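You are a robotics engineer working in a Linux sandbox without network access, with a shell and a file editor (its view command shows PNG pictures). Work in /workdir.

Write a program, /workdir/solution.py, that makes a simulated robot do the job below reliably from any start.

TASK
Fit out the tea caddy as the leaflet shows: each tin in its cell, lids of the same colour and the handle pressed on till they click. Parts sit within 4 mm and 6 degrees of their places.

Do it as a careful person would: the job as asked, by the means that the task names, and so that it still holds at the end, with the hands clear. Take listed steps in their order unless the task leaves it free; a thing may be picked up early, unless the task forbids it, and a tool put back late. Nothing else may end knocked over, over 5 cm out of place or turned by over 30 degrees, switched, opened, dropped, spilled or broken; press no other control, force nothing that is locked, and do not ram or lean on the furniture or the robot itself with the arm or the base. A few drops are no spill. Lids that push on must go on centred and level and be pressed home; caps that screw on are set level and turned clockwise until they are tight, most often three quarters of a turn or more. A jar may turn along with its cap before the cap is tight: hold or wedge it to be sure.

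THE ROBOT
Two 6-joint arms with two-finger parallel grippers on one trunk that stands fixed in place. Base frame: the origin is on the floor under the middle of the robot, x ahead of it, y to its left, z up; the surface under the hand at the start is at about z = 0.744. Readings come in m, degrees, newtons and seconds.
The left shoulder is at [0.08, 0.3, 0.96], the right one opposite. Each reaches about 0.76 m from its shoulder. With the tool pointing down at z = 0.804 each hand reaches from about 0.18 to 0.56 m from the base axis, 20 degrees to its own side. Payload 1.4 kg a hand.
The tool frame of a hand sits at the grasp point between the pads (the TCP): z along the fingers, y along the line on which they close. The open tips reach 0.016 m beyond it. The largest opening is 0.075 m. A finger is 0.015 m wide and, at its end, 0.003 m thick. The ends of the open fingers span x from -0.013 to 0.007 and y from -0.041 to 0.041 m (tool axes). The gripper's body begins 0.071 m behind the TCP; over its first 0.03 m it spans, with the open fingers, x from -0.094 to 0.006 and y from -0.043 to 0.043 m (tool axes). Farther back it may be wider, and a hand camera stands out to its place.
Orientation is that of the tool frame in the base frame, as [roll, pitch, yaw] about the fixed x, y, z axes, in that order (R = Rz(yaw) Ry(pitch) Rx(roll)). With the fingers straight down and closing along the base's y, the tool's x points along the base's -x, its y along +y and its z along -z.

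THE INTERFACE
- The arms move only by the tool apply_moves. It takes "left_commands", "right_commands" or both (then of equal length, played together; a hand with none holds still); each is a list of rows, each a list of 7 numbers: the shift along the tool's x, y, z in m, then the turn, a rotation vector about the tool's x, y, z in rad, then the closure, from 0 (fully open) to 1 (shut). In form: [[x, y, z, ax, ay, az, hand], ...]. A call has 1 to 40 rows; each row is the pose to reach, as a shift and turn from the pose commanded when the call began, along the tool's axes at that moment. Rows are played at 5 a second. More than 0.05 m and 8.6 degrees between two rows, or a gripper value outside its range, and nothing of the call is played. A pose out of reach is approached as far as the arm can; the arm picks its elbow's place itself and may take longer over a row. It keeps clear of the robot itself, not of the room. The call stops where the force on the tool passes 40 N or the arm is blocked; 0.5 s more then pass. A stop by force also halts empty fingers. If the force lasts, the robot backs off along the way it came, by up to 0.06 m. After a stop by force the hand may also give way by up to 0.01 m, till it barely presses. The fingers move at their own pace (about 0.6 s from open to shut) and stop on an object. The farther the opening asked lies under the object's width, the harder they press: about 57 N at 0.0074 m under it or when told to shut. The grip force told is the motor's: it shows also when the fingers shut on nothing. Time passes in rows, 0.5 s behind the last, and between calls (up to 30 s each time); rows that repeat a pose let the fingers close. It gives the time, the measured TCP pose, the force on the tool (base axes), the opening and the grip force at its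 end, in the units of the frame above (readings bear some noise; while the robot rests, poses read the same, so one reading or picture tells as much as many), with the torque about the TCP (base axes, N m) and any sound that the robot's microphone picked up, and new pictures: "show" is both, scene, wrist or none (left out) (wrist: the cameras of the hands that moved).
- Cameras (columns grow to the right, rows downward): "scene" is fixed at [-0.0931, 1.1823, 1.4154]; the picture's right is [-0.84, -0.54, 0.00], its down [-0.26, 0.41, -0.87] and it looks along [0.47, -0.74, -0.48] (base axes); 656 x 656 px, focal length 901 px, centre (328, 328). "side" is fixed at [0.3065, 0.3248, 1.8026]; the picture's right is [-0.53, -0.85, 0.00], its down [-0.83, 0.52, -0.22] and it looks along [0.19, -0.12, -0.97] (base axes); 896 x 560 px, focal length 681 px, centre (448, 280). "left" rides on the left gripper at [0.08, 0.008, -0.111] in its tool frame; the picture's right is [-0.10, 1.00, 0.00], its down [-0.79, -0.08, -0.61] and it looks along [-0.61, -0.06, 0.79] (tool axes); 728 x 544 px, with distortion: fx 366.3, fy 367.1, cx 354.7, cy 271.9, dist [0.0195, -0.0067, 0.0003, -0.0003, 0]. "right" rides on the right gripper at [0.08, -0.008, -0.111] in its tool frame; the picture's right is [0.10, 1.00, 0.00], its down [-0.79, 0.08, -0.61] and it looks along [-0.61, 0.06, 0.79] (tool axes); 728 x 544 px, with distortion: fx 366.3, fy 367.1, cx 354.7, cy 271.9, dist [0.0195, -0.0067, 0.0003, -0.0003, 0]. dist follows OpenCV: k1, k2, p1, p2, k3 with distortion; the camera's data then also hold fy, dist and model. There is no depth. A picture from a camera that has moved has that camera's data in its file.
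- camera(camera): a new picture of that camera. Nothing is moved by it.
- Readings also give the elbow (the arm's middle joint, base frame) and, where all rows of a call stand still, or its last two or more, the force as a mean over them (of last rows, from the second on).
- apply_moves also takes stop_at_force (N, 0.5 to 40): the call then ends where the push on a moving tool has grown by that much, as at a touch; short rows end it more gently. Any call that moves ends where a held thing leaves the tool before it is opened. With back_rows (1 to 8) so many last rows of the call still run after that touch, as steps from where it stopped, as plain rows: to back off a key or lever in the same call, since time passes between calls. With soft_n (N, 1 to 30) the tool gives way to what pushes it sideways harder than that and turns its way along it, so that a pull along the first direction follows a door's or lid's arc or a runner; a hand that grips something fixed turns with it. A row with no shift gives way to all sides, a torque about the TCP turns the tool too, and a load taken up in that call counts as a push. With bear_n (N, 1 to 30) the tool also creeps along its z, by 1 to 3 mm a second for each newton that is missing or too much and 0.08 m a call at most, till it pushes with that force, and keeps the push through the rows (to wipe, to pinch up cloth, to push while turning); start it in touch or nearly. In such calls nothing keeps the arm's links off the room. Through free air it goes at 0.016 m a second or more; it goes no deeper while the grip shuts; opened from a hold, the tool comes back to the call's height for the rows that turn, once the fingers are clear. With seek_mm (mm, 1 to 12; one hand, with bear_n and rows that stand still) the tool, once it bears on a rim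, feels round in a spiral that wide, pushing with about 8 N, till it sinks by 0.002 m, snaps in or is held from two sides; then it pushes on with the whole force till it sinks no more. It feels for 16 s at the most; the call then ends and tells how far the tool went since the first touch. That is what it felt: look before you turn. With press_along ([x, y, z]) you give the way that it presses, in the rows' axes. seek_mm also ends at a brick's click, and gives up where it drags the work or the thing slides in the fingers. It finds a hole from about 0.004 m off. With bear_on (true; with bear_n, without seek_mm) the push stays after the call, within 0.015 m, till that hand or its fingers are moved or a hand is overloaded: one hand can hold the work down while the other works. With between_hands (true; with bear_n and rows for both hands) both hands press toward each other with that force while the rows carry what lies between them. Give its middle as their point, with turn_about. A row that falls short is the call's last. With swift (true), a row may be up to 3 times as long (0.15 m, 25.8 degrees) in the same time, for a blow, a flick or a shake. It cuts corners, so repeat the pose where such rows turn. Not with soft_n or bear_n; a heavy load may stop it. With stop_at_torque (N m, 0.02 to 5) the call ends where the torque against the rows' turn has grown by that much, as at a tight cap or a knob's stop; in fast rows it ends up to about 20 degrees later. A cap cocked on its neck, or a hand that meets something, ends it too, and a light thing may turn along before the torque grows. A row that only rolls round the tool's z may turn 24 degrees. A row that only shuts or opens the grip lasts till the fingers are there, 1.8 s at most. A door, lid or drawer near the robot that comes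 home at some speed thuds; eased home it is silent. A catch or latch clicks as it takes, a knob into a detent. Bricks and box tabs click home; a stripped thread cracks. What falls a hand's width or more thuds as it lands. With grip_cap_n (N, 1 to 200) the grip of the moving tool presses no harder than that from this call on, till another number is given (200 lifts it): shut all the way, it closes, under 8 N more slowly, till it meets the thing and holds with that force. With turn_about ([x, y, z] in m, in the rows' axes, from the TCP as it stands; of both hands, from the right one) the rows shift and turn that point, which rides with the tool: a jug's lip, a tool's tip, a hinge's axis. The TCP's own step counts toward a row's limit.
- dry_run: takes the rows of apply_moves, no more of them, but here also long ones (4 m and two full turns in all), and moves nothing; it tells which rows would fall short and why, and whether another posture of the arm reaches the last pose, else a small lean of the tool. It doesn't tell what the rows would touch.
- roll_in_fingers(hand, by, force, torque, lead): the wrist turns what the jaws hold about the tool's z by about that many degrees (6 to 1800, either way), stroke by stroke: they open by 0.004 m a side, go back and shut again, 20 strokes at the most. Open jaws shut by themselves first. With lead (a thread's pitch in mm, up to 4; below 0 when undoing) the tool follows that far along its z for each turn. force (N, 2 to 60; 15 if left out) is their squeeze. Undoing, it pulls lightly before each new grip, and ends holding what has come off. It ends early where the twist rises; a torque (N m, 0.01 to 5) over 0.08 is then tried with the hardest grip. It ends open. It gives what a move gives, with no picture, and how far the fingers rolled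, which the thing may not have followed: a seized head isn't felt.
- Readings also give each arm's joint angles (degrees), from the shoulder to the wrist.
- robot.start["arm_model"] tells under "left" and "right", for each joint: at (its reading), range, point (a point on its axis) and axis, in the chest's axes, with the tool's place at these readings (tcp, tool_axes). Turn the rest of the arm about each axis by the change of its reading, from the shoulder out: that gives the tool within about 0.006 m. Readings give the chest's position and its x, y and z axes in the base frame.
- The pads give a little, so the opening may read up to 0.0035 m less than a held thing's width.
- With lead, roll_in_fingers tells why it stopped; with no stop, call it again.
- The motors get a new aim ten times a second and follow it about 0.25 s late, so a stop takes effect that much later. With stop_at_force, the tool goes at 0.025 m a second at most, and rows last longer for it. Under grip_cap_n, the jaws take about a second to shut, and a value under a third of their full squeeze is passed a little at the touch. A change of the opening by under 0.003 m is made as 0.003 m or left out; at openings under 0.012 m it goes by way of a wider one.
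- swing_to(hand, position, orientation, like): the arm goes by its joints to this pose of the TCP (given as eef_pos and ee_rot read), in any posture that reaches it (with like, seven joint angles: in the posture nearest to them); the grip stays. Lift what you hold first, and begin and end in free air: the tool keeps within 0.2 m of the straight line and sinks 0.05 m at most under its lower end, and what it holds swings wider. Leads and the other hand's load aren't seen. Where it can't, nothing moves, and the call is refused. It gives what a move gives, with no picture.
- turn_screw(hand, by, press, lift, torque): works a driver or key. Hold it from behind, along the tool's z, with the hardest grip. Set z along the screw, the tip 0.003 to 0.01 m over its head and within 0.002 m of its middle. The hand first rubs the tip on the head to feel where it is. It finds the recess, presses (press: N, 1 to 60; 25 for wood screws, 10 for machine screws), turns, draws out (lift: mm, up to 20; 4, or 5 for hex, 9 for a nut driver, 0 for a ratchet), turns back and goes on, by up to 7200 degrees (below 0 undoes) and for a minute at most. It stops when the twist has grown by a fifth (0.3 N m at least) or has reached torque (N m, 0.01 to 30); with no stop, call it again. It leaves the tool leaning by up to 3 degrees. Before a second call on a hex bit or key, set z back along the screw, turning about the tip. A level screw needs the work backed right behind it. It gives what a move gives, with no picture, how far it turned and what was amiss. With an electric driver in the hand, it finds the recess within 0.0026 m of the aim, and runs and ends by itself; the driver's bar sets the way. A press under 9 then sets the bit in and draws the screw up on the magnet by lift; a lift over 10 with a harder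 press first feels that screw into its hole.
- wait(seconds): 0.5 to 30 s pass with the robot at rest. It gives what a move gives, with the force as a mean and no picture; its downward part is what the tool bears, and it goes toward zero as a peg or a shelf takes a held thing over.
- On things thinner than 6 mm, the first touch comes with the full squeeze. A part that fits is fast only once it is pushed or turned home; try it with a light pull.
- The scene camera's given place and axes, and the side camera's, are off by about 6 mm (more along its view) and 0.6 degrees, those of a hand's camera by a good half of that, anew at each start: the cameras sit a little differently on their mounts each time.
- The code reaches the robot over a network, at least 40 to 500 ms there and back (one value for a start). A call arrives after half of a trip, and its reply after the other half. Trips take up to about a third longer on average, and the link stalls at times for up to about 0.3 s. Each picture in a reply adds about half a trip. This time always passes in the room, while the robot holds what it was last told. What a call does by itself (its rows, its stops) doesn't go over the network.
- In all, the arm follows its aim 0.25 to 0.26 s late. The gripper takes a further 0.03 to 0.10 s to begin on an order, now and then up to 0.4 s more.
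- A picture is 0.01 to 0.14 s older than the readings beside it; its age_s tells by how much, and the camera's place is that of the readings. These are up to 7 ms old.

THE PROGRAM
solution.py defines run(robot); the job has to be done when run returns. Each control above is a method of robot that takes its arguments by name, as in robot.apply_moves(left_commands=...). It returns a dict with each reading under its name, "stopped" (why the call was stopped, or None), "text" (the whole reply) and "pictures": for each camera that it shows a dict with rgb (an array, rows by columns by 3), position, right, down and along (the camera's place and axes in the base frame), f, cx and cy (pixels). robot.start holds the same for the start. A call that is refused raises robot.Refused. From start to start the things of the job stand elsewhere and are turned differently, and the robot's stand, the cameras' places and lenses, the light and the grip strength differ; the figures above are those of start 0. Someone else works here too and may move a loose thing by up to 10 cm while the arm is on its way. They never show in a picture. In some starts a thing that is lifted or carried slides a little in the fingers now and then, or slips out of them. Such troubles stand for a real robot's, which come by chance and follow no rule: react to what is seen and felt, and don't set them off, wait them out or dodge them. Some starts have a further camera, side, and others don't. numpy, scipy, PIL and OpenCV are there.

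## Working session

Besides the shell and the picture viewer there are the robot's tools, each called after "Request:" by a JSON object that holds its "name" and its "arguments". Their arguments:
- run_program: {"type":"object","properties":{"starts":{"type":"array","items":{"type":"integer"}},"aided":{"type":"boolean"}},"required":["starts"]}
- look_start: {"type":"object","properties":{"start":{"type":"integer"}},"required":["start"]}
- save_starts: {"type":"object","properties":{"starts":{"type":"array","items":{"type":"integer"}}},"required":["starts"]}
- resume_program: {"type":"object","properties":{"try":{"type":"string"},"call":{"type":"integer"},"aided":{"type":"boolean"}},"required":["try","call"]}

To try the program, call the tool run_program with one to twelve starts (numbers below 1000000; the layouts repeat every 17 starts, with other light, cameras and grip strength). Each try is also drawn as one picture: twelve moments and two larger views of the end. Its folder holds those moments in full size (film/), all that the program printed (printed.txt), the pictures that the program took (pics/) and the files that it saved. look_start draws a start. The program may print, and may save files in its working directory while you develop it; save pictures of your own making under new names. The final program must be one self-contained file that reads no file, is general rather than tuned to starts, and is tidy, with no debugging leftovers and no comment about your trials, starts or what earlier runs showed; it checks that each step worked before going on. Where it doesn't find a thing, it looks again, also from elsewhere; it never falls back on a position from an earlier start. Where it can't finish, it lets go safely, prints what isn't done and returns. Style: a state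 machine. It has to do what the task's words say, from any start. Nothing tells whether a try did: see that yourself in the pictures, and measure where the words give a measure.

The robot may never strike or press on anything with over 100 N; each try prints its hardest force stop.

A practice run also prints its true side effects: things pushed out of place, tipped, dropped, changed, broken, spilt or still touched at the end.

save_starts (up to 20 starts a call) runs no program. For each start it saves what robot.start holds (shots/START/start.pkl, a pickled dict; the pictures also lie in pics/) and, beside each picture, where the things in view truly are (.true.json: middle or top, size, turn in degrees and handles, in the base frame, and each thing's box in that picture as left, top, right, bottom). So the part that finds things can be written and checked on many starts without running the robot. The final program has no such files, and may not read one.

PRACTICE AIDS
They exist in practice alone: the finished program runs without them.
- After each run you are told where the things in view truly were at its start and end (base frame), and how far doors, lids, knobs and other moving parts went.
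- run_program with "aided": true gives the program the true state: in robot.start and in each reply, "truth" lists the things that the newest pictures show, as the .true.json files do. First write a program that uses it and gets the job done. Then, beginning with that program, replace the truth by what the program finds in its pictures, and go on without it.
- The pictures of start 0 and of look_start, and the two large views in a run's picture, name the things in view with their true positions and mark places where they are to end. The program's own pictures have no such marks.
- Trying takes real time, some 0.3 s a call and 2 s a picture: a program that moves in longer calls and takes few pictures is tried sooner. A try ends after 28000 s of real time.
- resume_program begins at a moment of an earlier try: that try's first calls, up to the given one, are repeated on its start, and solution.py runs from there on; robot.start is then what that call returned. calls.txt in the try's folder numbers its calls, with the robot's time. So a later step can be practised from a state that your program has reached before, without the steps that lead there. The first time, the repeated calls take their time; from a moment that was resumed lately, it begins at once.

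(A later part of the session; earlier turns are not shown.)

```bash
cd /workdir; wc -l src/*.py; cat src/j_job.py
```

```text
   204 src/a_geometry.py
   201 src/b_shapes.py
   112 src/c_picture.py
   280 src/d_world.py
   251 src/e_lookout.py
   217 src/f_arms.py
   165 src/g_planner.py
   471 src/h_strategy.py
   544 src/j_job.py
  2445 total


# ---------------------------------------------------------------- the job

SURVEY = ((0, 0, 220, 40, 0, -5, 0), (32, 42, 260, 50, -15, 8, 8), (-10, 10, 300, 40, 25, 15, -10),
          (-42, -32, 260, 50, 15, 8, -8))
SEARCH_PLACES = ((700, 0), (700, 300), (700, -300), (550, 600), (450, 0), (400, 300), (400, -300), (500, -600))
SEARCH_AREA = drum((50, 15), (150, 15))
PECKS = np.array([(0, 0), (0, 0), (0, 1), (0, -1), (1.5, 0.5), (-1.5, -0.5),
                  (1.2, -1.3), (-1.2, 1.3), (0.6, 2), (-0.6, -2)])
HOVER, ENTERED, STRIDE, STROKE = 4.5, 3.2, 12.0, 28.0
NUDGES = ((3, -1.5), (6, 1.6))
PRESSES = (6, 13, 19, 25, 31)
WIGGLE = np.array([(1, 0), (0, 1), (-1, 0), (0, -1)] * 2 + [(0, 0)])
ALONG_PADS = np.array([1, 0, 1, 0, 1, 0])
NARROW = 8.0
MOST_TRIES, MOST_SETBACKS, MOST_MOVES = 3, 20, 70


class State(Enum):
    """Each state's value names the method of Job that does its work and returns the next state."""
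    SURVEY = "survey"
    CHOOSE = "choose"
    SEARCH = "search"
    REACH = "reach"
    GRIP = "grip"
    SLIDE = "slide"
    LIFT = "lift"
    CARRY = "carry"
    TOW = "tow"
    ENTER = "enter"
    LOWER = "lower"
    PRESS = "press"
    RELEASE = "release"
    CHECK = "check"
    RECOVER = "recover"
    RETRY = "retry"
    RETRIEVE = "retrieve"
    FINISH = "finish"
    DONE = "done"


class Job:
    def __init__(self, robot):
        self.robot, self.arms = robot, Arms(robot)
        self.world, self.ground = self.arms.world, Ground()
        self.lookout, self.planner = Lookout(self.world), Planner(self.world, self.ground)
        self.strategy = Strategy(self.planner)
        self.todo, self.given_up = [name for step in STEPS for name in step], []
        self.lenses, self.bystanders, self.watching = {}, {}, []
        self.move = self.origin = self.clear_height = self.rack_home = self.front = None
        self.moves = self.setbacks = self.tries = 0

    def run(self):
        state = State.SURVEY
        while state is not State.DONE:
            try:
                state = getattr(self, state.value)()
            except (Setback, self.robot.Refused) as trouble:
                print(f"{state.name}: {trouble}")
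                self.setbacks += 1
                state = State.DONE if state is State.FINISH else State.RECOVER
        left = self.given_up + self.todo
        print("Not done: " + ", ".join(left) if left else "The caddy is fitted out.")

    # ---- looking

    def study(self, pictures, wanted=(), mapping=False):
        seen = set()
        for picture in pictures:
            seen.update(self.lookout.study(picture, set(wanted) - seen))
            self.lenses[picture.hand] = picture
            if mapping:
                self.ground.study(self.world, picture)
        for picture, hand in product(pictures, HANDS):
            seen.update(self.lookout.confirm(picture, self.world.riders(hand))[0])
        self.lookout.sightings.update({name: self.lookout.sightings[name] or 1 for name in seen})
        return seen

    def look(self, *hands, show="wrist", **options):
        return self.study(self.arms.pictures(hands, show), **options)

    def aim_camera(self, hand, points, axis, postures=()):
        """Brings an empty hand to where its camera sees the points, clear of these postures of the other arm."""
        view = self.planner.viewpoint(hand, self.lenses[hand], points, axis, [*postures, self.arms.joints(OTHER[hand])])
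        if view is not None:
            self.arms.set_opening(hand, NARROW)
            with suppress(Setback):
                self.travel(hand, view)

    def look_at(self, points, wanted, axis=(0, 0, 1)):
        hand = min((hand for hand in HANDS if not self.planner.load(hand)),
                   key=lambda hand: norm(points.mean(0) - SHOULDER[hand]))
        if not self.planner.load(OTHER[hand]):
            self.rest(OTHER[hand])
        self.aim_camera(hand, points, axis)
        return self.look(hand, OTHER[hand], show="both", wanted=wanted)

    def watch_from_aside(self):
        """Lets the free hand's camera watch the seat too, for a lean that the holding hand's own can't see."""
        hand, (length, width, _) = self.move.hand, SHAPES[self.move.name].high
        foot = grid(np.linspace(-1.05, 1.05, 9) * length, (-width - 5.5, width + 5.5), (1, 25))
        postures = [self.world.joints_for(hand, self.over_seat(height)) for height in (self.move.handling.lift, 0)]
        self.aim_camera(OTHER[hand], carry(self.seat_pose() @ shift(z=self.move.seat.depth), foot),
                        self.over_seat(0)[:3, 1], postures)
        self.watching = [OTHER[hand], hand]

    def missing(self):
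        racked = set(RACKED) - set(self.strategy.loose())
        needed = ["caddy", *("rack" if name in racked else name for name in self.todo)]
        return [name for name in needed if not self.lookout.sightings[name]]

    def find(self, name):
        """Looks for a thing where it was last, from above and from the sides, and then all over the table."""
        views = [(place, (0, 0, 1)) for place in SEARCH_PLACES]
        if name in self.world.bodies:
            last = upright(self.world.pose(name))
            views[:0] = [(last[:2, 3], last[:3, axis]) for axis in (2, 1, 2, 0, 1)]
        return any(name in self.look_at(carry(self.world.pose("table") @ shift(*place), SEARCH_AREA), [name], axis)
                   for place, axis in views * 2)

    def look_from_aside(self, points, wanted):
        hand = OTHER[self.move.hand]
        posture = self.arms.joints(hand)
        self.aim_camera(hand, points, (0, 0, 1))
        seen = self.look(hand, OTHER[hand], show="both", wanted=wanted)
        self.travel(hand, posture)
        return seen

    def look_before_taking(self):
        """Makes sure that the thing is still there: it shows, or else what it stands in or bears."""
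        name, hand = self.move.name, self.move.hand
        holder = self.world.bodies[name].parent
        signs = {name, holder, *self.world.riders(name)}
        seen = (signs & self.look(hand, wanted=signs)
                or signs & self.look_from_aside(carry(self.world.pose(name), SHAPES[name].spots), signs))
        if not seen and self.world.match(self.lenses[hand], name).share > 0.3:
            self.lookout.sightings[name if holder == "table" else holder] = 0
            raise Setback(f"the {name} isn't where it was")

    def note_bystanders(self):
        involved = self.move.name, self.world.bodies[self.move.name].parent
        self.bystanders = {name: self.world.pose(name) for name in self.world.riders("table") if name not in involved}

    def disturbed(self):
        """Whether one of the other things has been moved meanwhile; those that have gone missing are looked for."""
        noted = self.bystanders
        for name, pose in noted.items():
            if not self.lookout.sightings[name]:
                self.look_from_aside(pose[:3, 3] + SEARCH_AREA, [name])
        self.note_bystanders()
        return not all(alike(pose, self.world.pose(name), 25, 180) for name, pose in noted.items())

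    # ---- moving

    def travel(self, hand, goal):
        if np.abs(goal - self.arms.joints(hand)).max() > 2.5 * DEG:
            opening = max(self.arms.opening(hand), (1 - self.arms.closure[hand]) * WIDE_OPEN)
            self.arms.follow({hand: self.planner.route(hand, goal, opening)}, 0.55 if self.planner.load(hand) else 1)

    def rest(self, hand):
        self.travel(hand, REST[hand])

    def withdraw(self):
        """Takes the hand straight up from among the things."""
        if self.clear_height:
            height, self.clear_height = self.clear_height - self.world.pose(self.move.hand)[2, 3], None
            self.arms.rise(self.move.hand, height)

    def let_go(self):
        hand, handling = self.move.hand, self.move.handling
        self.arms.work_fingers(hand, max(self.arms.opening(hand), handling.parting))
        if handling.backing and self.clear_height:
            with suppress(OutOfReach):
                self.arms.go(hand, self.world.pose(hand) @ shift(z=-handling.backing))
        self.withdraw()

    def over_thing(self, height):
        return shift(z=height) @ self.world.pose(self.move.name) @ self.move.grip

    def over_seat(self, height, offset=(0, 0)):
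        """The tool's pose that holds the thing so high over its seat."""
        return shift(z=height) @ self.seat_pose() @ shift(*offset) @ inv(self.world.bodies[self.move.name].pose)

    def seat_pose(self):
        return self.world.pose(self.move.seat.parent) @ self.move.seat.pose

    def misfit(self):
        """Where the ends of the thing's foot are, from their places in the seat."""
        shape = SHAPES[self.move.name]
        ends = np.array([(shape.low[0], 0, 0), (shape.high[0], 0, 0)]) * (not shape.rings)
        return carry(inv(self.seat_pose()) @ self.world.pose(self.move.name), ends) - ends

    def off_centre(self):
        return norm(self.misfit()[:, :2], axis=1).max()

    def holding(self):
        hand = self.move.hand
        return self.arms.opening(hand) > self.move.handling.width / 3 and self.arms.reply[hand + "_grasp_force"] > 4

    def check_grip(self):
        if not self.holding():
            raise Setback(f"the {self.move.name} has slipped out")

    def allow_slip(self, distance, angle):
        pads = adjoint(inv(self.world.bodies[self.move.name].pose) @ shift(*PAD_POINT))
        slip = spread(distance, 0.08 * distance, distance, 0.15 * distance, angle, 0.12 * distance)
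        self.world.loosen(self.move.name, pads @ slip @ pads.T)

    def hangs_lower(self, amount):
        """An early touch tells that the thing hangs lower in the fingers than it seemed."""
        body = self.world.bodies[self.move.name]
        body.pose = body.pose @ shift(z=-min(amount, 4))
        self.allow_slip(2, 2.5)

    def allow_nudge(self, name, amount):
        """Contact may have moved this thing and whatever it stands in."""
        while name != "table":
            body = self.world.bodies[name]
            self.world.loosen(name, level(body.pose, amount ** 2 * spread(1, 1, yaw=0.4)))
            name = body.parent

    def assume_in(self, seat):
        doubt = spread(0.6 * seat.play, 0.6 * seat.play) + SEATED
        self.world.put(self.move.name, seat.parent, seat.pose, level(seat.pose, doubt))
        self.allow_nudge(seat.parent, 1)

    def hover(self, offset):
        """Steers the thing by sight to just over the mouth of its seat."""
        seat = self.move.seat
        for _ in range(4):
            if not self.arms.settle(self.move.hand, self.over_seat(seat.depth, offset), seat.play / 2, HOVER):
                return
            self.check_grip()
            self.allow_slip(0.3, 0.4)
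            self.look(*self.watching)

    def sound(self):
        """After a touch, the heights of the thing's ends over its seat."""
        self.check_grip()
        self.allow_slip(0.3, 2.5)
        self.allow_nudge(self.move.seat.parent, 0.7)
        self.look(*self.watching)
        return self.misfit()[:, 2]

    def bear(self, force, wiggle):
        foot = self.world.bodies[self.move.name].pose[:3, 3]
        forces = np.c_[wiggle * WIGGLE, np.full(len(WIGGLE), -force)]
        self.arms.push(self.move.hand, foot, *forces, drive=BRACED_WRIST if wiggle else 1)

    def head_for(self, seat):
        move = self.strategy.redirected(self.move, [seat])
        if not move:
            self.tries = MOST_TRIES
            raise Setback(f"the hand can't bring the {self.move.name} to its seat")
        self.move = move
        return State.CARRY

    def give_up(self, name):
        """Leaves out a part and all that needs it; one that is gone is no longer in the way."""
        if name in self.world.riders("table") and not self.lookout.sightings[name]:
            self.world.put(name, None, np.eye(4), spread())
        self.given_up += [part for part in self.todo
                          if name in (part, self.strategy.seats[part].parent, "caddy", "rack", *DIVIDERS)] or [name]
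        self.todo = [part for part in self.todo if part not in self.given_up]
        return State.FINISH if name == "caddy" else State.CHOOSE

    # ---- the states

    def survey(self):
        taken = self.robot.start["pictures"]
        self.study([Picture(name, taken[name]) for name in (*FIXED_CAMERAS, *HANDS) if name in taken], mapping=True)
        for hand in HANDS:
            self.arms.set_opening(hand, NARROW)
        for left_bearing, right_bearing, *posture in SURVEY:
            self.arms.follow({hand: between(self.arms.joints(hand), stand_by(hand, bearing, *posture))
                              for hand, bearing in zip(HANDS, (left_bearing, right_bearing))})
            self.look(*HANDS, mapping=True)
        self.ground.finish(self.world)
        return State.CHOOSE

    def choose(self):
        self.moves += 1
        if self.moves > MOST_MOVES or self.setbacks > MOST_SETBACKS:
            return State.FINISH
        votes = self.lookout.label_votes
        if not self.front and TINS[0] in self.todo[:1] and abs(votes) > 0.8:
            self.front = np.sign(votes)
            self.strategy.seats = leaflet(self.front)
        if self.missing() or not self.front and TINS[0] in self.todo[:1]:
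            return State.SEARCH
        if not self.todo:
            self.move = self.rack_home is not None and self.strategy.restoring("rack", self.rack_home)
            return State.REACH if self.move else State.FINISH
        self.move = self.strategy.next_move(self.todo)
        return State.REACH if self.move else self.give_up(self.todo[0])

    def search(self):
        if self.missing():
            name = self.missing()[0]
            return State.CHOOSE if self.find(name) else self.give_up(name)
        caddy, votes = self.world.pose("caddy"), self.lookout.label_votes
        for side in SIDES:
            self.look_at(carry(caddy, LABEL * (1, side, 1)), ["caddy"], caddy[:3, 1])
        if abs(self.lookout.label_votes) <= abs(votes):
            raise Setback("the caddy's label can't be seen")
        return State.CHOOSE

    def reach(self):
        hand, handling = self.move.hand, self.move.handling
        self.note_bystanders()
        self.rest(OTHER[hand])
        self.arms.regain(hand)
        self.arms.set_opening(hand, handling.opening)
        for _ in range(3):
            planned = self.over_thing(handling.lift)
            self.travel(hand, self.world.joints_for(hand, planned))
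            self.look_before_taking()
            if self.disturbed():
                return State.CHOOSE
            if alike(planned, self.over_thing(handling.lift), 8, 4):
                return State.GRIP
            cost = self.planner.pose_costs(hand, self.over_thing(0)[None], handling.opening, handling.lift)
            if not (alike(planned, self.over_thing(handling.lift), 30, 10) and np.isfinite(cost[0])):
                break
        self.planner.failures[hand].append(shift(z=-handling.lift) @ planned)
        return State.CHOOSE

    def grip(self):
        name, hand, handling = self.move.name, self.move.hand, self.move.handling
        self.clear_height = self.over_thing(handling.lift)[2, 3]
        self.arms.settle(hand, self.over_thing(0.6 * handling.lift), 2)
        if not handling.width:
            self.arms.go(hand, self.over_thing(-0.4 * handling.press))
            return State.SLIDE
        self.arms.go(hand, self.over_thing(0), 0.2)
        self.arms.settle(hand, self.over_thing(0), 1.5)
        self.arms.work_fingers(hand, handling.squeeze)
        if not self.holding() or self.arms.opening(hand) > handling.width + 3:
            raise Setback(f"the fingers missed the {name}")
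        return State.SLIDE if handling.slides else State.LIFT

    def slide(self):
        name, hand, world = self.move.name, self.move.hand, self.world
        if name == "rack" and self.rack_home is None:
            self.rack_home = world.bodies[name].pose
        start = world.pose(name)
        grip, motion = inv(start) @ world.pose(hand), to_vector(inv(start) @ self.seat_pose())
        force = 2 * unit(rotate(start, motion[:3])) - (0, 0, self.move.handling.press)
        try:
            self.arms.push(hand, FINGER_END[0], force * (0, 0, 1))
            for share in (*np.linspace(0, 1, 2 + int(norm(motion[:3]) / 20))[1:], 1):
                tool = start @ to_pose(share * motion) @ grip
                self.arms.go(hand, tool, 0.2, effort=(FINGER_END[0], force))
                lag = (carry(tool, FINGER_END) - carry(world.pose(hand), FINGER_END))[0]
                force += 0.1 * lag * (1, 1, 0)
                if norm(force[:2]) > 12:
                    raise Setback(f"the {name} doesn't slide")
        finally:
            moved = inv(world.pose("table")) @ world.pose(hand) @ inv(grip)
            world.put(name, "table", shift(*moved[:2, 3]) @ turn("z", heading(moved)), spread(8, 8, yaw=4))
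        return State.RELEASE

    def lift(self):
        name, hand, body = self.move.name, self.move.hand, self.world.bodies[self.move.name]
        self.origin, self.tries = Seat(body.parent, body.pose), 0
        if body.parent == "rack":
            self.origin = Seat("rack", upright(body.pose), RACK_TOP - RACK_FLOOR, 0.8)
        missed_by = to_vector(inv(self.world.pose(hand)) @ self.over_thing(0))
        self.allow_nudge(body.parent, 2)
        self.world.put(name, hand, to_pose(missed_by * ALONG_PADS) @ inv(self.move.hold), spread())
        self.allow_slip(2, 2.5)
        self.withdraw()
        self.check_grip()
        return State.CARRY

    def carry(self):
        name, hand, seat, lift = self.move.name, self.move.hand, self.move.seat, self.move.handling.lift
        planned = self.over_seat(lift)
        self.rest(OTHER[hand])
        self.travel(hand, self.world.joints_for(hand, planned))
        self.check_grip()
        self.watching = [hand]
        if name in RACKED or seat.depth and (self.move.handling is RIGHTING or self.tries):
            self.watch_from_aside()
        seen = self.look(*self.watching, wanted=["caddy"] * (seat.parent != "table"))
        if seat.parent != "table" and not {"caddy", seat.parent} & seen:
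            self.find("caddy")
        if not self.disturbed() and alike(planned, self.over_seat(lift), 15, 8):
            return State.TOW if name == "handle" and seat.parent in TINS else State.ENTER
        return self.head_for(seat)

    def tow(self):
        """Lowers the handle's far leg behind a tin and pulls it nearer stroke by stroke; then the handle goes back."""
        hand, seat, lift = self.move.hand, self.move.seat, self.move.handling.lift
        tin, self.clear_height = seat.parent, self.over_seat(lift)[2, 3]

        def way_left():
            return from_shoulder(hand, self.world.pose(tin)[:3, 3]) - EASY_REACH

        self.arms.settle(hand, self.over_seat(lift), 3)
        self.look(*self.watching)
        while (before := way_left()) > STROKE / 2:
            self.arms.go(hand, self.over_seat(0), 0.2)
            self.arms.settle(hand, self.over_seat(0), 3)
            self.arms.go(hand, self.over_seat(0, (-LEG_GAP - STROKE, 0)), 0.12)
            body = self.world.bodies[tin]
            body.pose = body.pose @ seat.pose @ shift(-STROKE) @ inv(seat.pose)
            self.allow_nudge(tin, STROKE / 3)
            self.check_grip()
            self.allow_slip(1, 2.5)
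            if tin not in self.look(*self.watching) or way_left() > before - 5:
                raise Setback(f"the {tin} doesn't come along")
        self.withdraw()
        return self.head_for(self.origin)

    def enter(self):
        hand, seat = self.move.hand, self.move.seat
        self.arms.clicks, self.clear_height = 0, self.over_seat(self.move.handling.lift)[2, 3]
        if not seat.depth:
            self.arms.settle(hand, self.over_seat(0), seat.play / 2.5, HOVER)
            self.arms.dip(hand, 2 * HOVER)
            if (self.world.pose(self.move.name) - self.seat_pose())[2, 3] > 1.5 * HOVER:
                self.tries = MOST_TRIES
                raise Setback(f"the {self.move.name} doesn't get down to the table")
            return State.RELEASE
        self.arms.settle(hand, self.over_seat(seat.depth + 10), 3)
        drift = np.zeros(2)
        for peck in PECKS if OTHER[hand] in self.watching else PECKS[:4]:
            self.hover((peck + drift) * seat.play)
            self.arms.dip(hand, self.misfit()[:, 2].mean() - seat.depth + 7)
            heights = self.sound()
            for force, sunk in NUDGES:
                if sunk < seat.depth - heights.max() < ENTERED and self.off_centre() < seat.play + 0.9:
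                    self.bear(force, 1.5)
                    heights = self.sound()
            if heights.max() < seat.depth - ENTERED or self.arms.clicks:
                return State.LOWER
            if heights.min() < seat.depth - ENTERED:
                drift[0] = drift[0] / 2 + 0.7 * np.sign(heights[0] - heights[1])
            if heights.min() > seat.depth + 2 * seat.play:
                self.hangs_lower(heights.min() - seat.depth)
            self.arms.rise(hand, seat.depth + HOVER - min(heights.min(), seat.depth))
        raise Setback(f"the {self.move.name} doesn't go in")

    def lower(self):
        hand, seat = self.move.hand, self.move.seat
        height, force, home = self.misfit()[:, 2].max(), 0, 7 if seat.clicks else 2 + 2 * seat.play
        while height > home and not self.arms.clicks:
            if force:
                self.bear(force, 2)
            else:
                self.arms.go(hand, self.over_seat(max(height - STRIDE, -4)), 0.12)
            heights = self.sound()
            force = 0 if heights.max() < max(height - 3, home) else 2 + 1.5 * force
            height = heights.max()
            if force > (20 if np.ptp(heights) < 5 else 3):
                raise Setback(f"the {self.move.name} is stuck")
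        return State.PRESS

    def press(self):
        if not self.move.seat.clicks:
            self.bear(4, 0.7)
            return State.RELEASE
        for force in PRESSES:
            self.bear(force, 0)
            if self.arms.clicks:
                return State.RELEASE
        raise Setback(f"the {self.move.name} doesn't click")

    def release(self):
        self.arms.relax(self.move.hand)
        if self.planner.load(self.move.hand):
            self.check_grip()
            self.assume_in(self.move.seat)
        self.let_go()
        return State.CHECK

    def check(self):
        name, hand = self.move.name, self.move.hand
        if name not in self.look(hand, OTHER[hand], wanted=[name]) and not self.find(name):
            return self.give_up(name)
        if self.move.seat.parent not in ("table", "rack"):
            self.todo.remove(name)
        return State.CHOOSE

    def recover(self):
        if self.setbacks > MOST_SETBACKS + 2 * MOST_TRIES:
            return State.FINISH
        if not self.move:
            return State.CHOOSE
        if self.planner.load(self.move.hand):
            return State.RETRY if self.holding() else State.RETRIEVE
        self.planner.failures[self.move.hand].append(self.over_thing(0))
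        self.let_go()
        return State.CHOOSE

    def retry(self):
        """Tries the seat again; after some tries, the thing is put down to be taken anew."""
        name, seats = self.move.name, [self.move.seat]
        self.planner.failures[self.move.hand].append(self.over_seat(0))
        self.tries += 1
        self.allow_slip(4, 3)
        self.withdraw()
        if self.tries >= MOST_TRIES:
            spots = self.strategy.spots(name, keep_off=feet(name, self.seat_pose()))
            seats = [spot for spot, _ in spots] if SHAPES[name].rings else [self.origin]
        self.move = self.strategy.redirected(self.move, seats) or self.move
        return State.CARRY

    def retrieve(self):
        """Looks for a thing that has slipped out, beginning where it has most likely come down."""
        name, seat = self.move.name, self.move.seat
        seated = seat.depth and not seat.clicks and self.off_centre() < 2 * seat.play
        below = Seat("table", shift(*self.world.pose(name)[:2, 3]))
        self.assume_in(seat if seated else self.origin if name in RACKED else below)
        if name == "handle" and not seated:
            self.world.attach(name, "table")
        self.lookout.sightings[name] = 0
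        self.let_go()
        if seated:
            return State.CHECK
        if not self.find(name):
            return self.give_up(name)
        if alike(self.world.relation(self.origin.parent, name)[0], self.origin.pose, 12, 180):
            self.world.attach(name, "table" if self.strategy.toppled(name) else self.origin.parent)
        return State.CHOOSE

    def finish(self):
        for hand in HANDS:
            if self.planner.load(hand):
                room = hand_clearance(self.world, hand, *self.world.stance[hand], load=self.move.name)[0]
                self.clear_height = self.world.pose(hand)[2, 3] + self.move.handling.lift
                self.arms.dip(hand, max(room, 1))
                self.world.attach(self.move.name, "table")
                self.let_go()
        for hand in HANDS:
            self.rest(hand)
        self.look(*HANDS, show="both")
        return State.DONE


def run(robot):
    Job(robot).run()
```

```bash
cd /workdir; cat src/f_arms.py
```

```text
# ---------------------------------------------------------------- moving the arms

FRICTION, FRICTION_PER_LEVER = np.array([[0.41, 0.1, 0.5, 0.72, 0.95, 0.76], [0, 1.35, 0.8, 2.5, 0, 0]]) * DEG
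STIFFNESS = np.array([80, 80, 80, 10, 10, 10]) * 1000.0
WIDE_OPEN = 75.0
ROW_SHIFT, ROW_TURN, ROWS = 42.0, 7.5 * DEG, 40
LEAST_TURN, OVERRUN = 0.02 * DEG, np.array([2.5, 2.5, 0, 2.5, 2.5, 2.5]) * DEG
LEAST_STEP, RUN_UP = np.array([[0.08, 0.3, 0.6, 0.3, 0.3, 0.3], [0.7, 2, -1, 1, 1.2, 1.2]]) * DEG
ERROR_WEIGHTS = np.array([1, 1, 1, 30, 30, 60])
CORRECTING = np.array([PLANE, SWING, PLANE, ALL, PLANE, ALL])
NO_EFFORT = np.zeros((2, 3))
BRACED_WRIST = np.array([1, 1, 0, -0.6, -0.6, -0.6])


class Setback(Exception):
    """A step didn't go as planned."""


class OutOfReach(Setback):
    pass


def between(*postures):
    """A dense path through the postures."""
    legs = [np.linspace(a, b, 2 + int(np.abs(b - a).max() / (1.5 * DEG)))[1:] for a, b in zip(postures, postures[1:])]
    return np.vstack([postures[0], *legs])


def row_lengths(hand, path):
    """Each step's length, as a share of the longest row."""
    tools = forward(hand, path)
    steps = to_vector(inv(tools[:-1]) @ tools[1:])
    return np.max([norm(steps[:, :3], axis=1) / ROW_SHIFT, norm(steps[:, 3:], axis=1) / ROW_TURN,
                   np.abs(np.diff(path, axis=0)).max(1) / (1.5 * ROW_TURN)], 0) + 1e-9


def paced(hand, path, speed):
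    """Rows along a dense path that start and end gently."""
    along = np.r_[0, np.cumsum(row_lengths(hand, path))] / speed
    count = int(along[-1]) + 3
    pace = np.minimum(np.minimum(np.arange(1, count + 1), np.arange(count, 0, -1)), 3)
    return np.array([np.interp(np.cumsum(pace) / pace.sum() * along[-1], along, angles) for angles in path.T]).T


def ramp(hand, start, end):
    """As few rows as lead from one command to another."""
    return np.linspace(start, end, 2 + int(row_lengths(hand, np.array([start, end]))[0]))[1:]


class Arms:
    """Drives the soft joints, leading each by as much as its friction and its work hold it back."""

    def __init__(self, robot):
        self.robot, self.reply = robot, robot.start
        self.world = World(self.read_stance())
        self.command = {hand: self.joints(hand) for hand in HANDS}
        self.closure = dict.fromkeys(HANDS, 0.0)
        self.bias = {hand: np.zeros(6) for hand in HANDS}
        self.extra_friction = {hand: np.zeros(6) for hand in HANDS}
        self.clicks = 0

    def read_stance(self):
        return {hand: (read_joints(self.reply, hand), round(self.reply[hand + "_width"] * 1000, 1)) for hand in HANDS}

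    def joints(self, hand):
        return self.world.stance[hand][0]

    def opening(self, hand):
        return self.world.stance[hand][1]

    def note(self, reply):
        self.reply = reply
        self.clicks += reply["text"].count("snap") + reply["text"].count("click")
        self.world.take_stance(self.read_stance())

    def play(self, commands, hold=0, **options):
        """Sends rows of commanded joint angles and holds the last."""
        count = max(map(len, commands.values())) + hold
        for first in range(0, count, ROWS):
            rows, ends = {}, {}
            for hand, path in commands.items():
                part = np.array(path)[np.minimum(np.arange(first, min(first + ROWS, count)), len(path) - 1)]
                part = np.clip(part, LOWEST - OVERRUN, HIGHEST + OVERRUN)
                steps = to_vector(inv(forward(hand, self.command[hand])) @ forward(hand, part))
                closures = np.full(len(steps), self.closure[hand])
                rows[hand + "_commands"] = np.c_[steps[:, :3] / 1000, steps[:, 3:], closures].tolist()
                ends[hand] = part[-1]
            self.note(self.robot.apply_moves(**rows, **options))
            self.command.update(ends)
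            stop = self.reply["stopped"]
            if stop or "out of reach" in self.reply["text"]:
                for hand in commands:
                    self.regain(hand)
                raise Setback(stop) if stop else OutOfReach("the arm fell short")

    def regain(self, hand):
        """Commands the pose that the hand has got to, so that the next rows count from a known one."""
        self.command[hand], like = self.joints(hand), list(self.reply[hand + "_joint angles"])
        like[3] = max(like[3], 30)
        with suppress(self.robot.Refused):
            self.note(self.robot.swing_to(hand=hand, position=list(self.reply[hand + "_eef_pos"]),
                                          orientation=list(self.reply[hand + "_ee_rot"]), like=like))

    def pictures(self, hands, show):
        at_ease = {hand: self.led(hand, self.joints(hand), 0) for hand in hands}
        self.play({hand: ramp(hand, self.command[hand], at_ease[hand]) for hand in hands}, show=show)
        taken = self.reply["pictures"]
        return [Picture(name, taken[name]) for name in (*hands, *FIXED_CAMERAS) if name in taken]

    def strain(self, hand, joints, effort):
        """How far the joints give under an effort: a point of the tool and the force that it exerts."""
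        return torques(hand, joints + self.world.joint_error(hand, joints), *effort) / STIFFNESS

    def led(self, hand, joints, side, effort=NO_EFFORT):
        """The command that brings each joint to its angle, turning to the given side."""
        friction = FRICTION + self.extra_friction[hand] + FRICTION_PER_LEVER * np.abs(World.levers(hand, joints))
        return joints + self.bias[hand] + side * friction + self.strain(hand, joints, effort)

    def follow(self, paths, speed=1.0, learning=0.0, effort=NO_EFFORT):
        """Moves along dense paths of joint readings; in free air, the lag that is left tunes the lead."""
        commands, sides, slacks = {}, {}, dict(self.world.slack)
        for hand, path in paths.items():
            side = [np.zeros(6)]
            for step in np.diff(path, axis=0):
                side.append(np.clip(side[-1] + step / LEAST_TURN, -1, 1))
                slacks[hand] = np.clip(slacks[hand] - step, -BACKLASH, BACKLASH)
            led = self.led(hand, path, np.array([side[1], *side[1:]]), effort)
            commands[hand] = np.vstack([ramp(hand, self.command[hand], led[0]), paced(hand, led, speed)])
            sides[hand] = np.trunc(side[-1])
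        self.play(commands, hold=1)
        for hand, path in paths.items():
            turned_back = np.ptp(path, axis=0) > np.abs(path[-1] - path[0]) + BACKLASH
            self.world.slack[hand] = np.where(turned_back, slacks[hand], self.world.slack[hand])
            lag = learning / 2 * np.clip(path[-1] - self.joints(hand), -0.6 * DEG, 0.6 * DEG)
            self.bias[hand] = np.clip(self.bias[hand] + lag * np.abs(sides[hand]), -DEG, DEG)
            self.extra_friction[hand] = np.clip(self.extra_friction[hand] + lag * sides[hand], -0.7 * DEG, 0.7 * DEG)

    def slopes(self, hand):
        """How each joint's turn moves the load, or else the tool: outward, sideways, up, and about those axes."""
        joints = self.joints(hand)
        place = self.world.pose((self.world.riders(hand) + [hand])[0])[:3, 3]
        frame = inv(shift(*place) @ turn("z", joints[0])) @ self.world.pose(hand)
        return ERROR_WEIGHTS[:, None] * adjoint(frame) @ jacobian(hand, joints)

    def shared_out(self, hand, steps, moving):
        """The steps of the moving joints alone that do most nearly the same."""
        slopes = self.slopes(hand)
        extra = steps * ~moving @ (np.linalg.pinv(slopes * moving) @ slopes).T
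        return (steps + extra / max(1, np.abs(extra).max() / (2 * DEG))) * moving

    def joints_for(self, hand, tools):
        joints = self.world.joints_for(hand, tools)
        if leeway(joints).min() < min(-2.5 * DEG, leeway(self.joints(hand)) - DEG):
            raise OutOfReach("a joint is at its limit")
        return joints

    def go(self, hand, tool, speed=0.3, **options):
        """Goes straight to a pose. A joint whose step would be lost in its friction stands still."""
        start, joints = self.world.pose(hand), self.joints(hand)
        motion = to_vector(inv(start) @ tool)
        shares = np.linspace(0, 1, 2 + int(norm(motion[:3]) / 6))[:, None]
        path = self.joints_for(hand, start @ to_pose(shares * motion))
        steps = self.shared_out(hand, path - path[0], np.abs(path - path[0]).max(0) > LEAST_STEP)
        self.follow({hand: joints + steps + shares * self.lost_motion(hand, steps[-1] - steps[-2])}, speed, **options)

    def lost_motion(self, hand, step):
        """How far the readings turn, on such a step, before the joints follow."""
        return (step != 0) * self.world.slack[hand] + np.sign(step) * BACKLASH

    def rise(self, hand, height):
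        try:
            self.go(hand, shift(z=height) @ self.world.pose(hand), 0.25, learning=0.5 * (height > 15))
        except OutOfReach:
            self.dip(hand, -height)

    def dip(self, hand, depth):
        """Lowers the hand with the shoulder alone, which adds no error of the other joints."""
        joints = self.joints(hand)
        self.follow({hand: between(joints, joints - LIFT * depth / self.slopes(hand)[2, 1])}, 0.1)

    def settle(self, hand, tool, tolerance, above=0.0):
        """Gets to a pose in free air, or to where a dip leads to it, and tells whether that took a move.

        The joints that are off back away and come in again, always from the same side, so that they lag alike.
        """
        for attempt in range(9):
            joints, slopes = self.joints(hand), self.slopes(hand)
            step = self.joints_for(hand, tool) - joints + LIFT * above / slopes[2, 1]
            error = slopes @ step
            error -= slopes[:, 1] / slopes[2, 1] * np.clip(error[2], -above / 3, above / 3)
            moving = CORRECTING[np.abs(error) > tolerance * (1 + attempt / 8)].any(0)
            if not moving.any():
                break
            goal = joints + self.shared_out(hand, step, moving) + self.lost_motion(hand, moving * RUN_UP)
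            self.follow({hand: between(joints, goal - moving * RUN_UP, goal)}, 0.2, 1 / min(1.4 + attempt, 3.5))
        return attempt > 0

    def push(self, hand, point, *forces, drive=1):
        """Exerts one force after the other with a point of the tool; the drive is the share of friction made up for."""
        rows, joints = [self.command[hand]], self.joints(hand)
        for force in forces:
            side = drive * np.clip(self.strain(hand, joints, (point, force)) / (0.5 * DEG), -1, 1)
            rows += list(ramp(hand, rows[-1], self.led(hand, joints, side, (point, force))))
        self.play({hand: rows[1:]}, hold=2)

    def relax(self, hand):
        self.push(hand, *NO_EFFORT)

    def set_opening(self, hand, opening):
        """Takes effect with the hand's next rows."""
        self.closure[hand] = float(np.clip(1 - opening / WIDE_OPEN, 0, 1))

    def work_fingers(self, hand, opening):
        self.set_opening(hand, opening)
        self.play({hand: [self.command[hand]]}, hold=3)
```

```bash
cd /workdir; for s in 1030 1035 1025 1032 1033; do echo == $s; cat runs/051_start$s/printed.txt | cut -c1-200 | uniq -c | head -20; done
```

```text
== 1030
      1 LIFT: stopped in row 7 (right hand): the held thing left the tool; the commanded pose is now the measured one
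      1 Not done: handle
== 1035
      1 LIFT: stopped in row 10 (left hand): the held thing left the tool; the commanded pose is now the measured one
      1 Not done: long divider, first short divider, second short divider, green tin, red tin, yellow tin, blue tin, orange tin, purple tin, green lid, red lid, yellow lid, blue lid, orange lid, purple lid, h
== 1025
      1 CARRY: stopped in row 15 (left hand): the held thing left the tool; the commanded pose is now the measured one
      1 Not done: yellow tin, yellow lid
== 1032
      2 ENTER: the handle doesn't go in
      1 Not done: blue tin, blue lid
== 1033
      1 PRESS: the arm fell short
      2 PRESS: the handle doesn't click
      2 ENTER: the handle doesn't get down to the table
      1 CARRY: the arm fell short
     16 ENTER: the handle doesn't get down to the table
      1 Not done: handle
```

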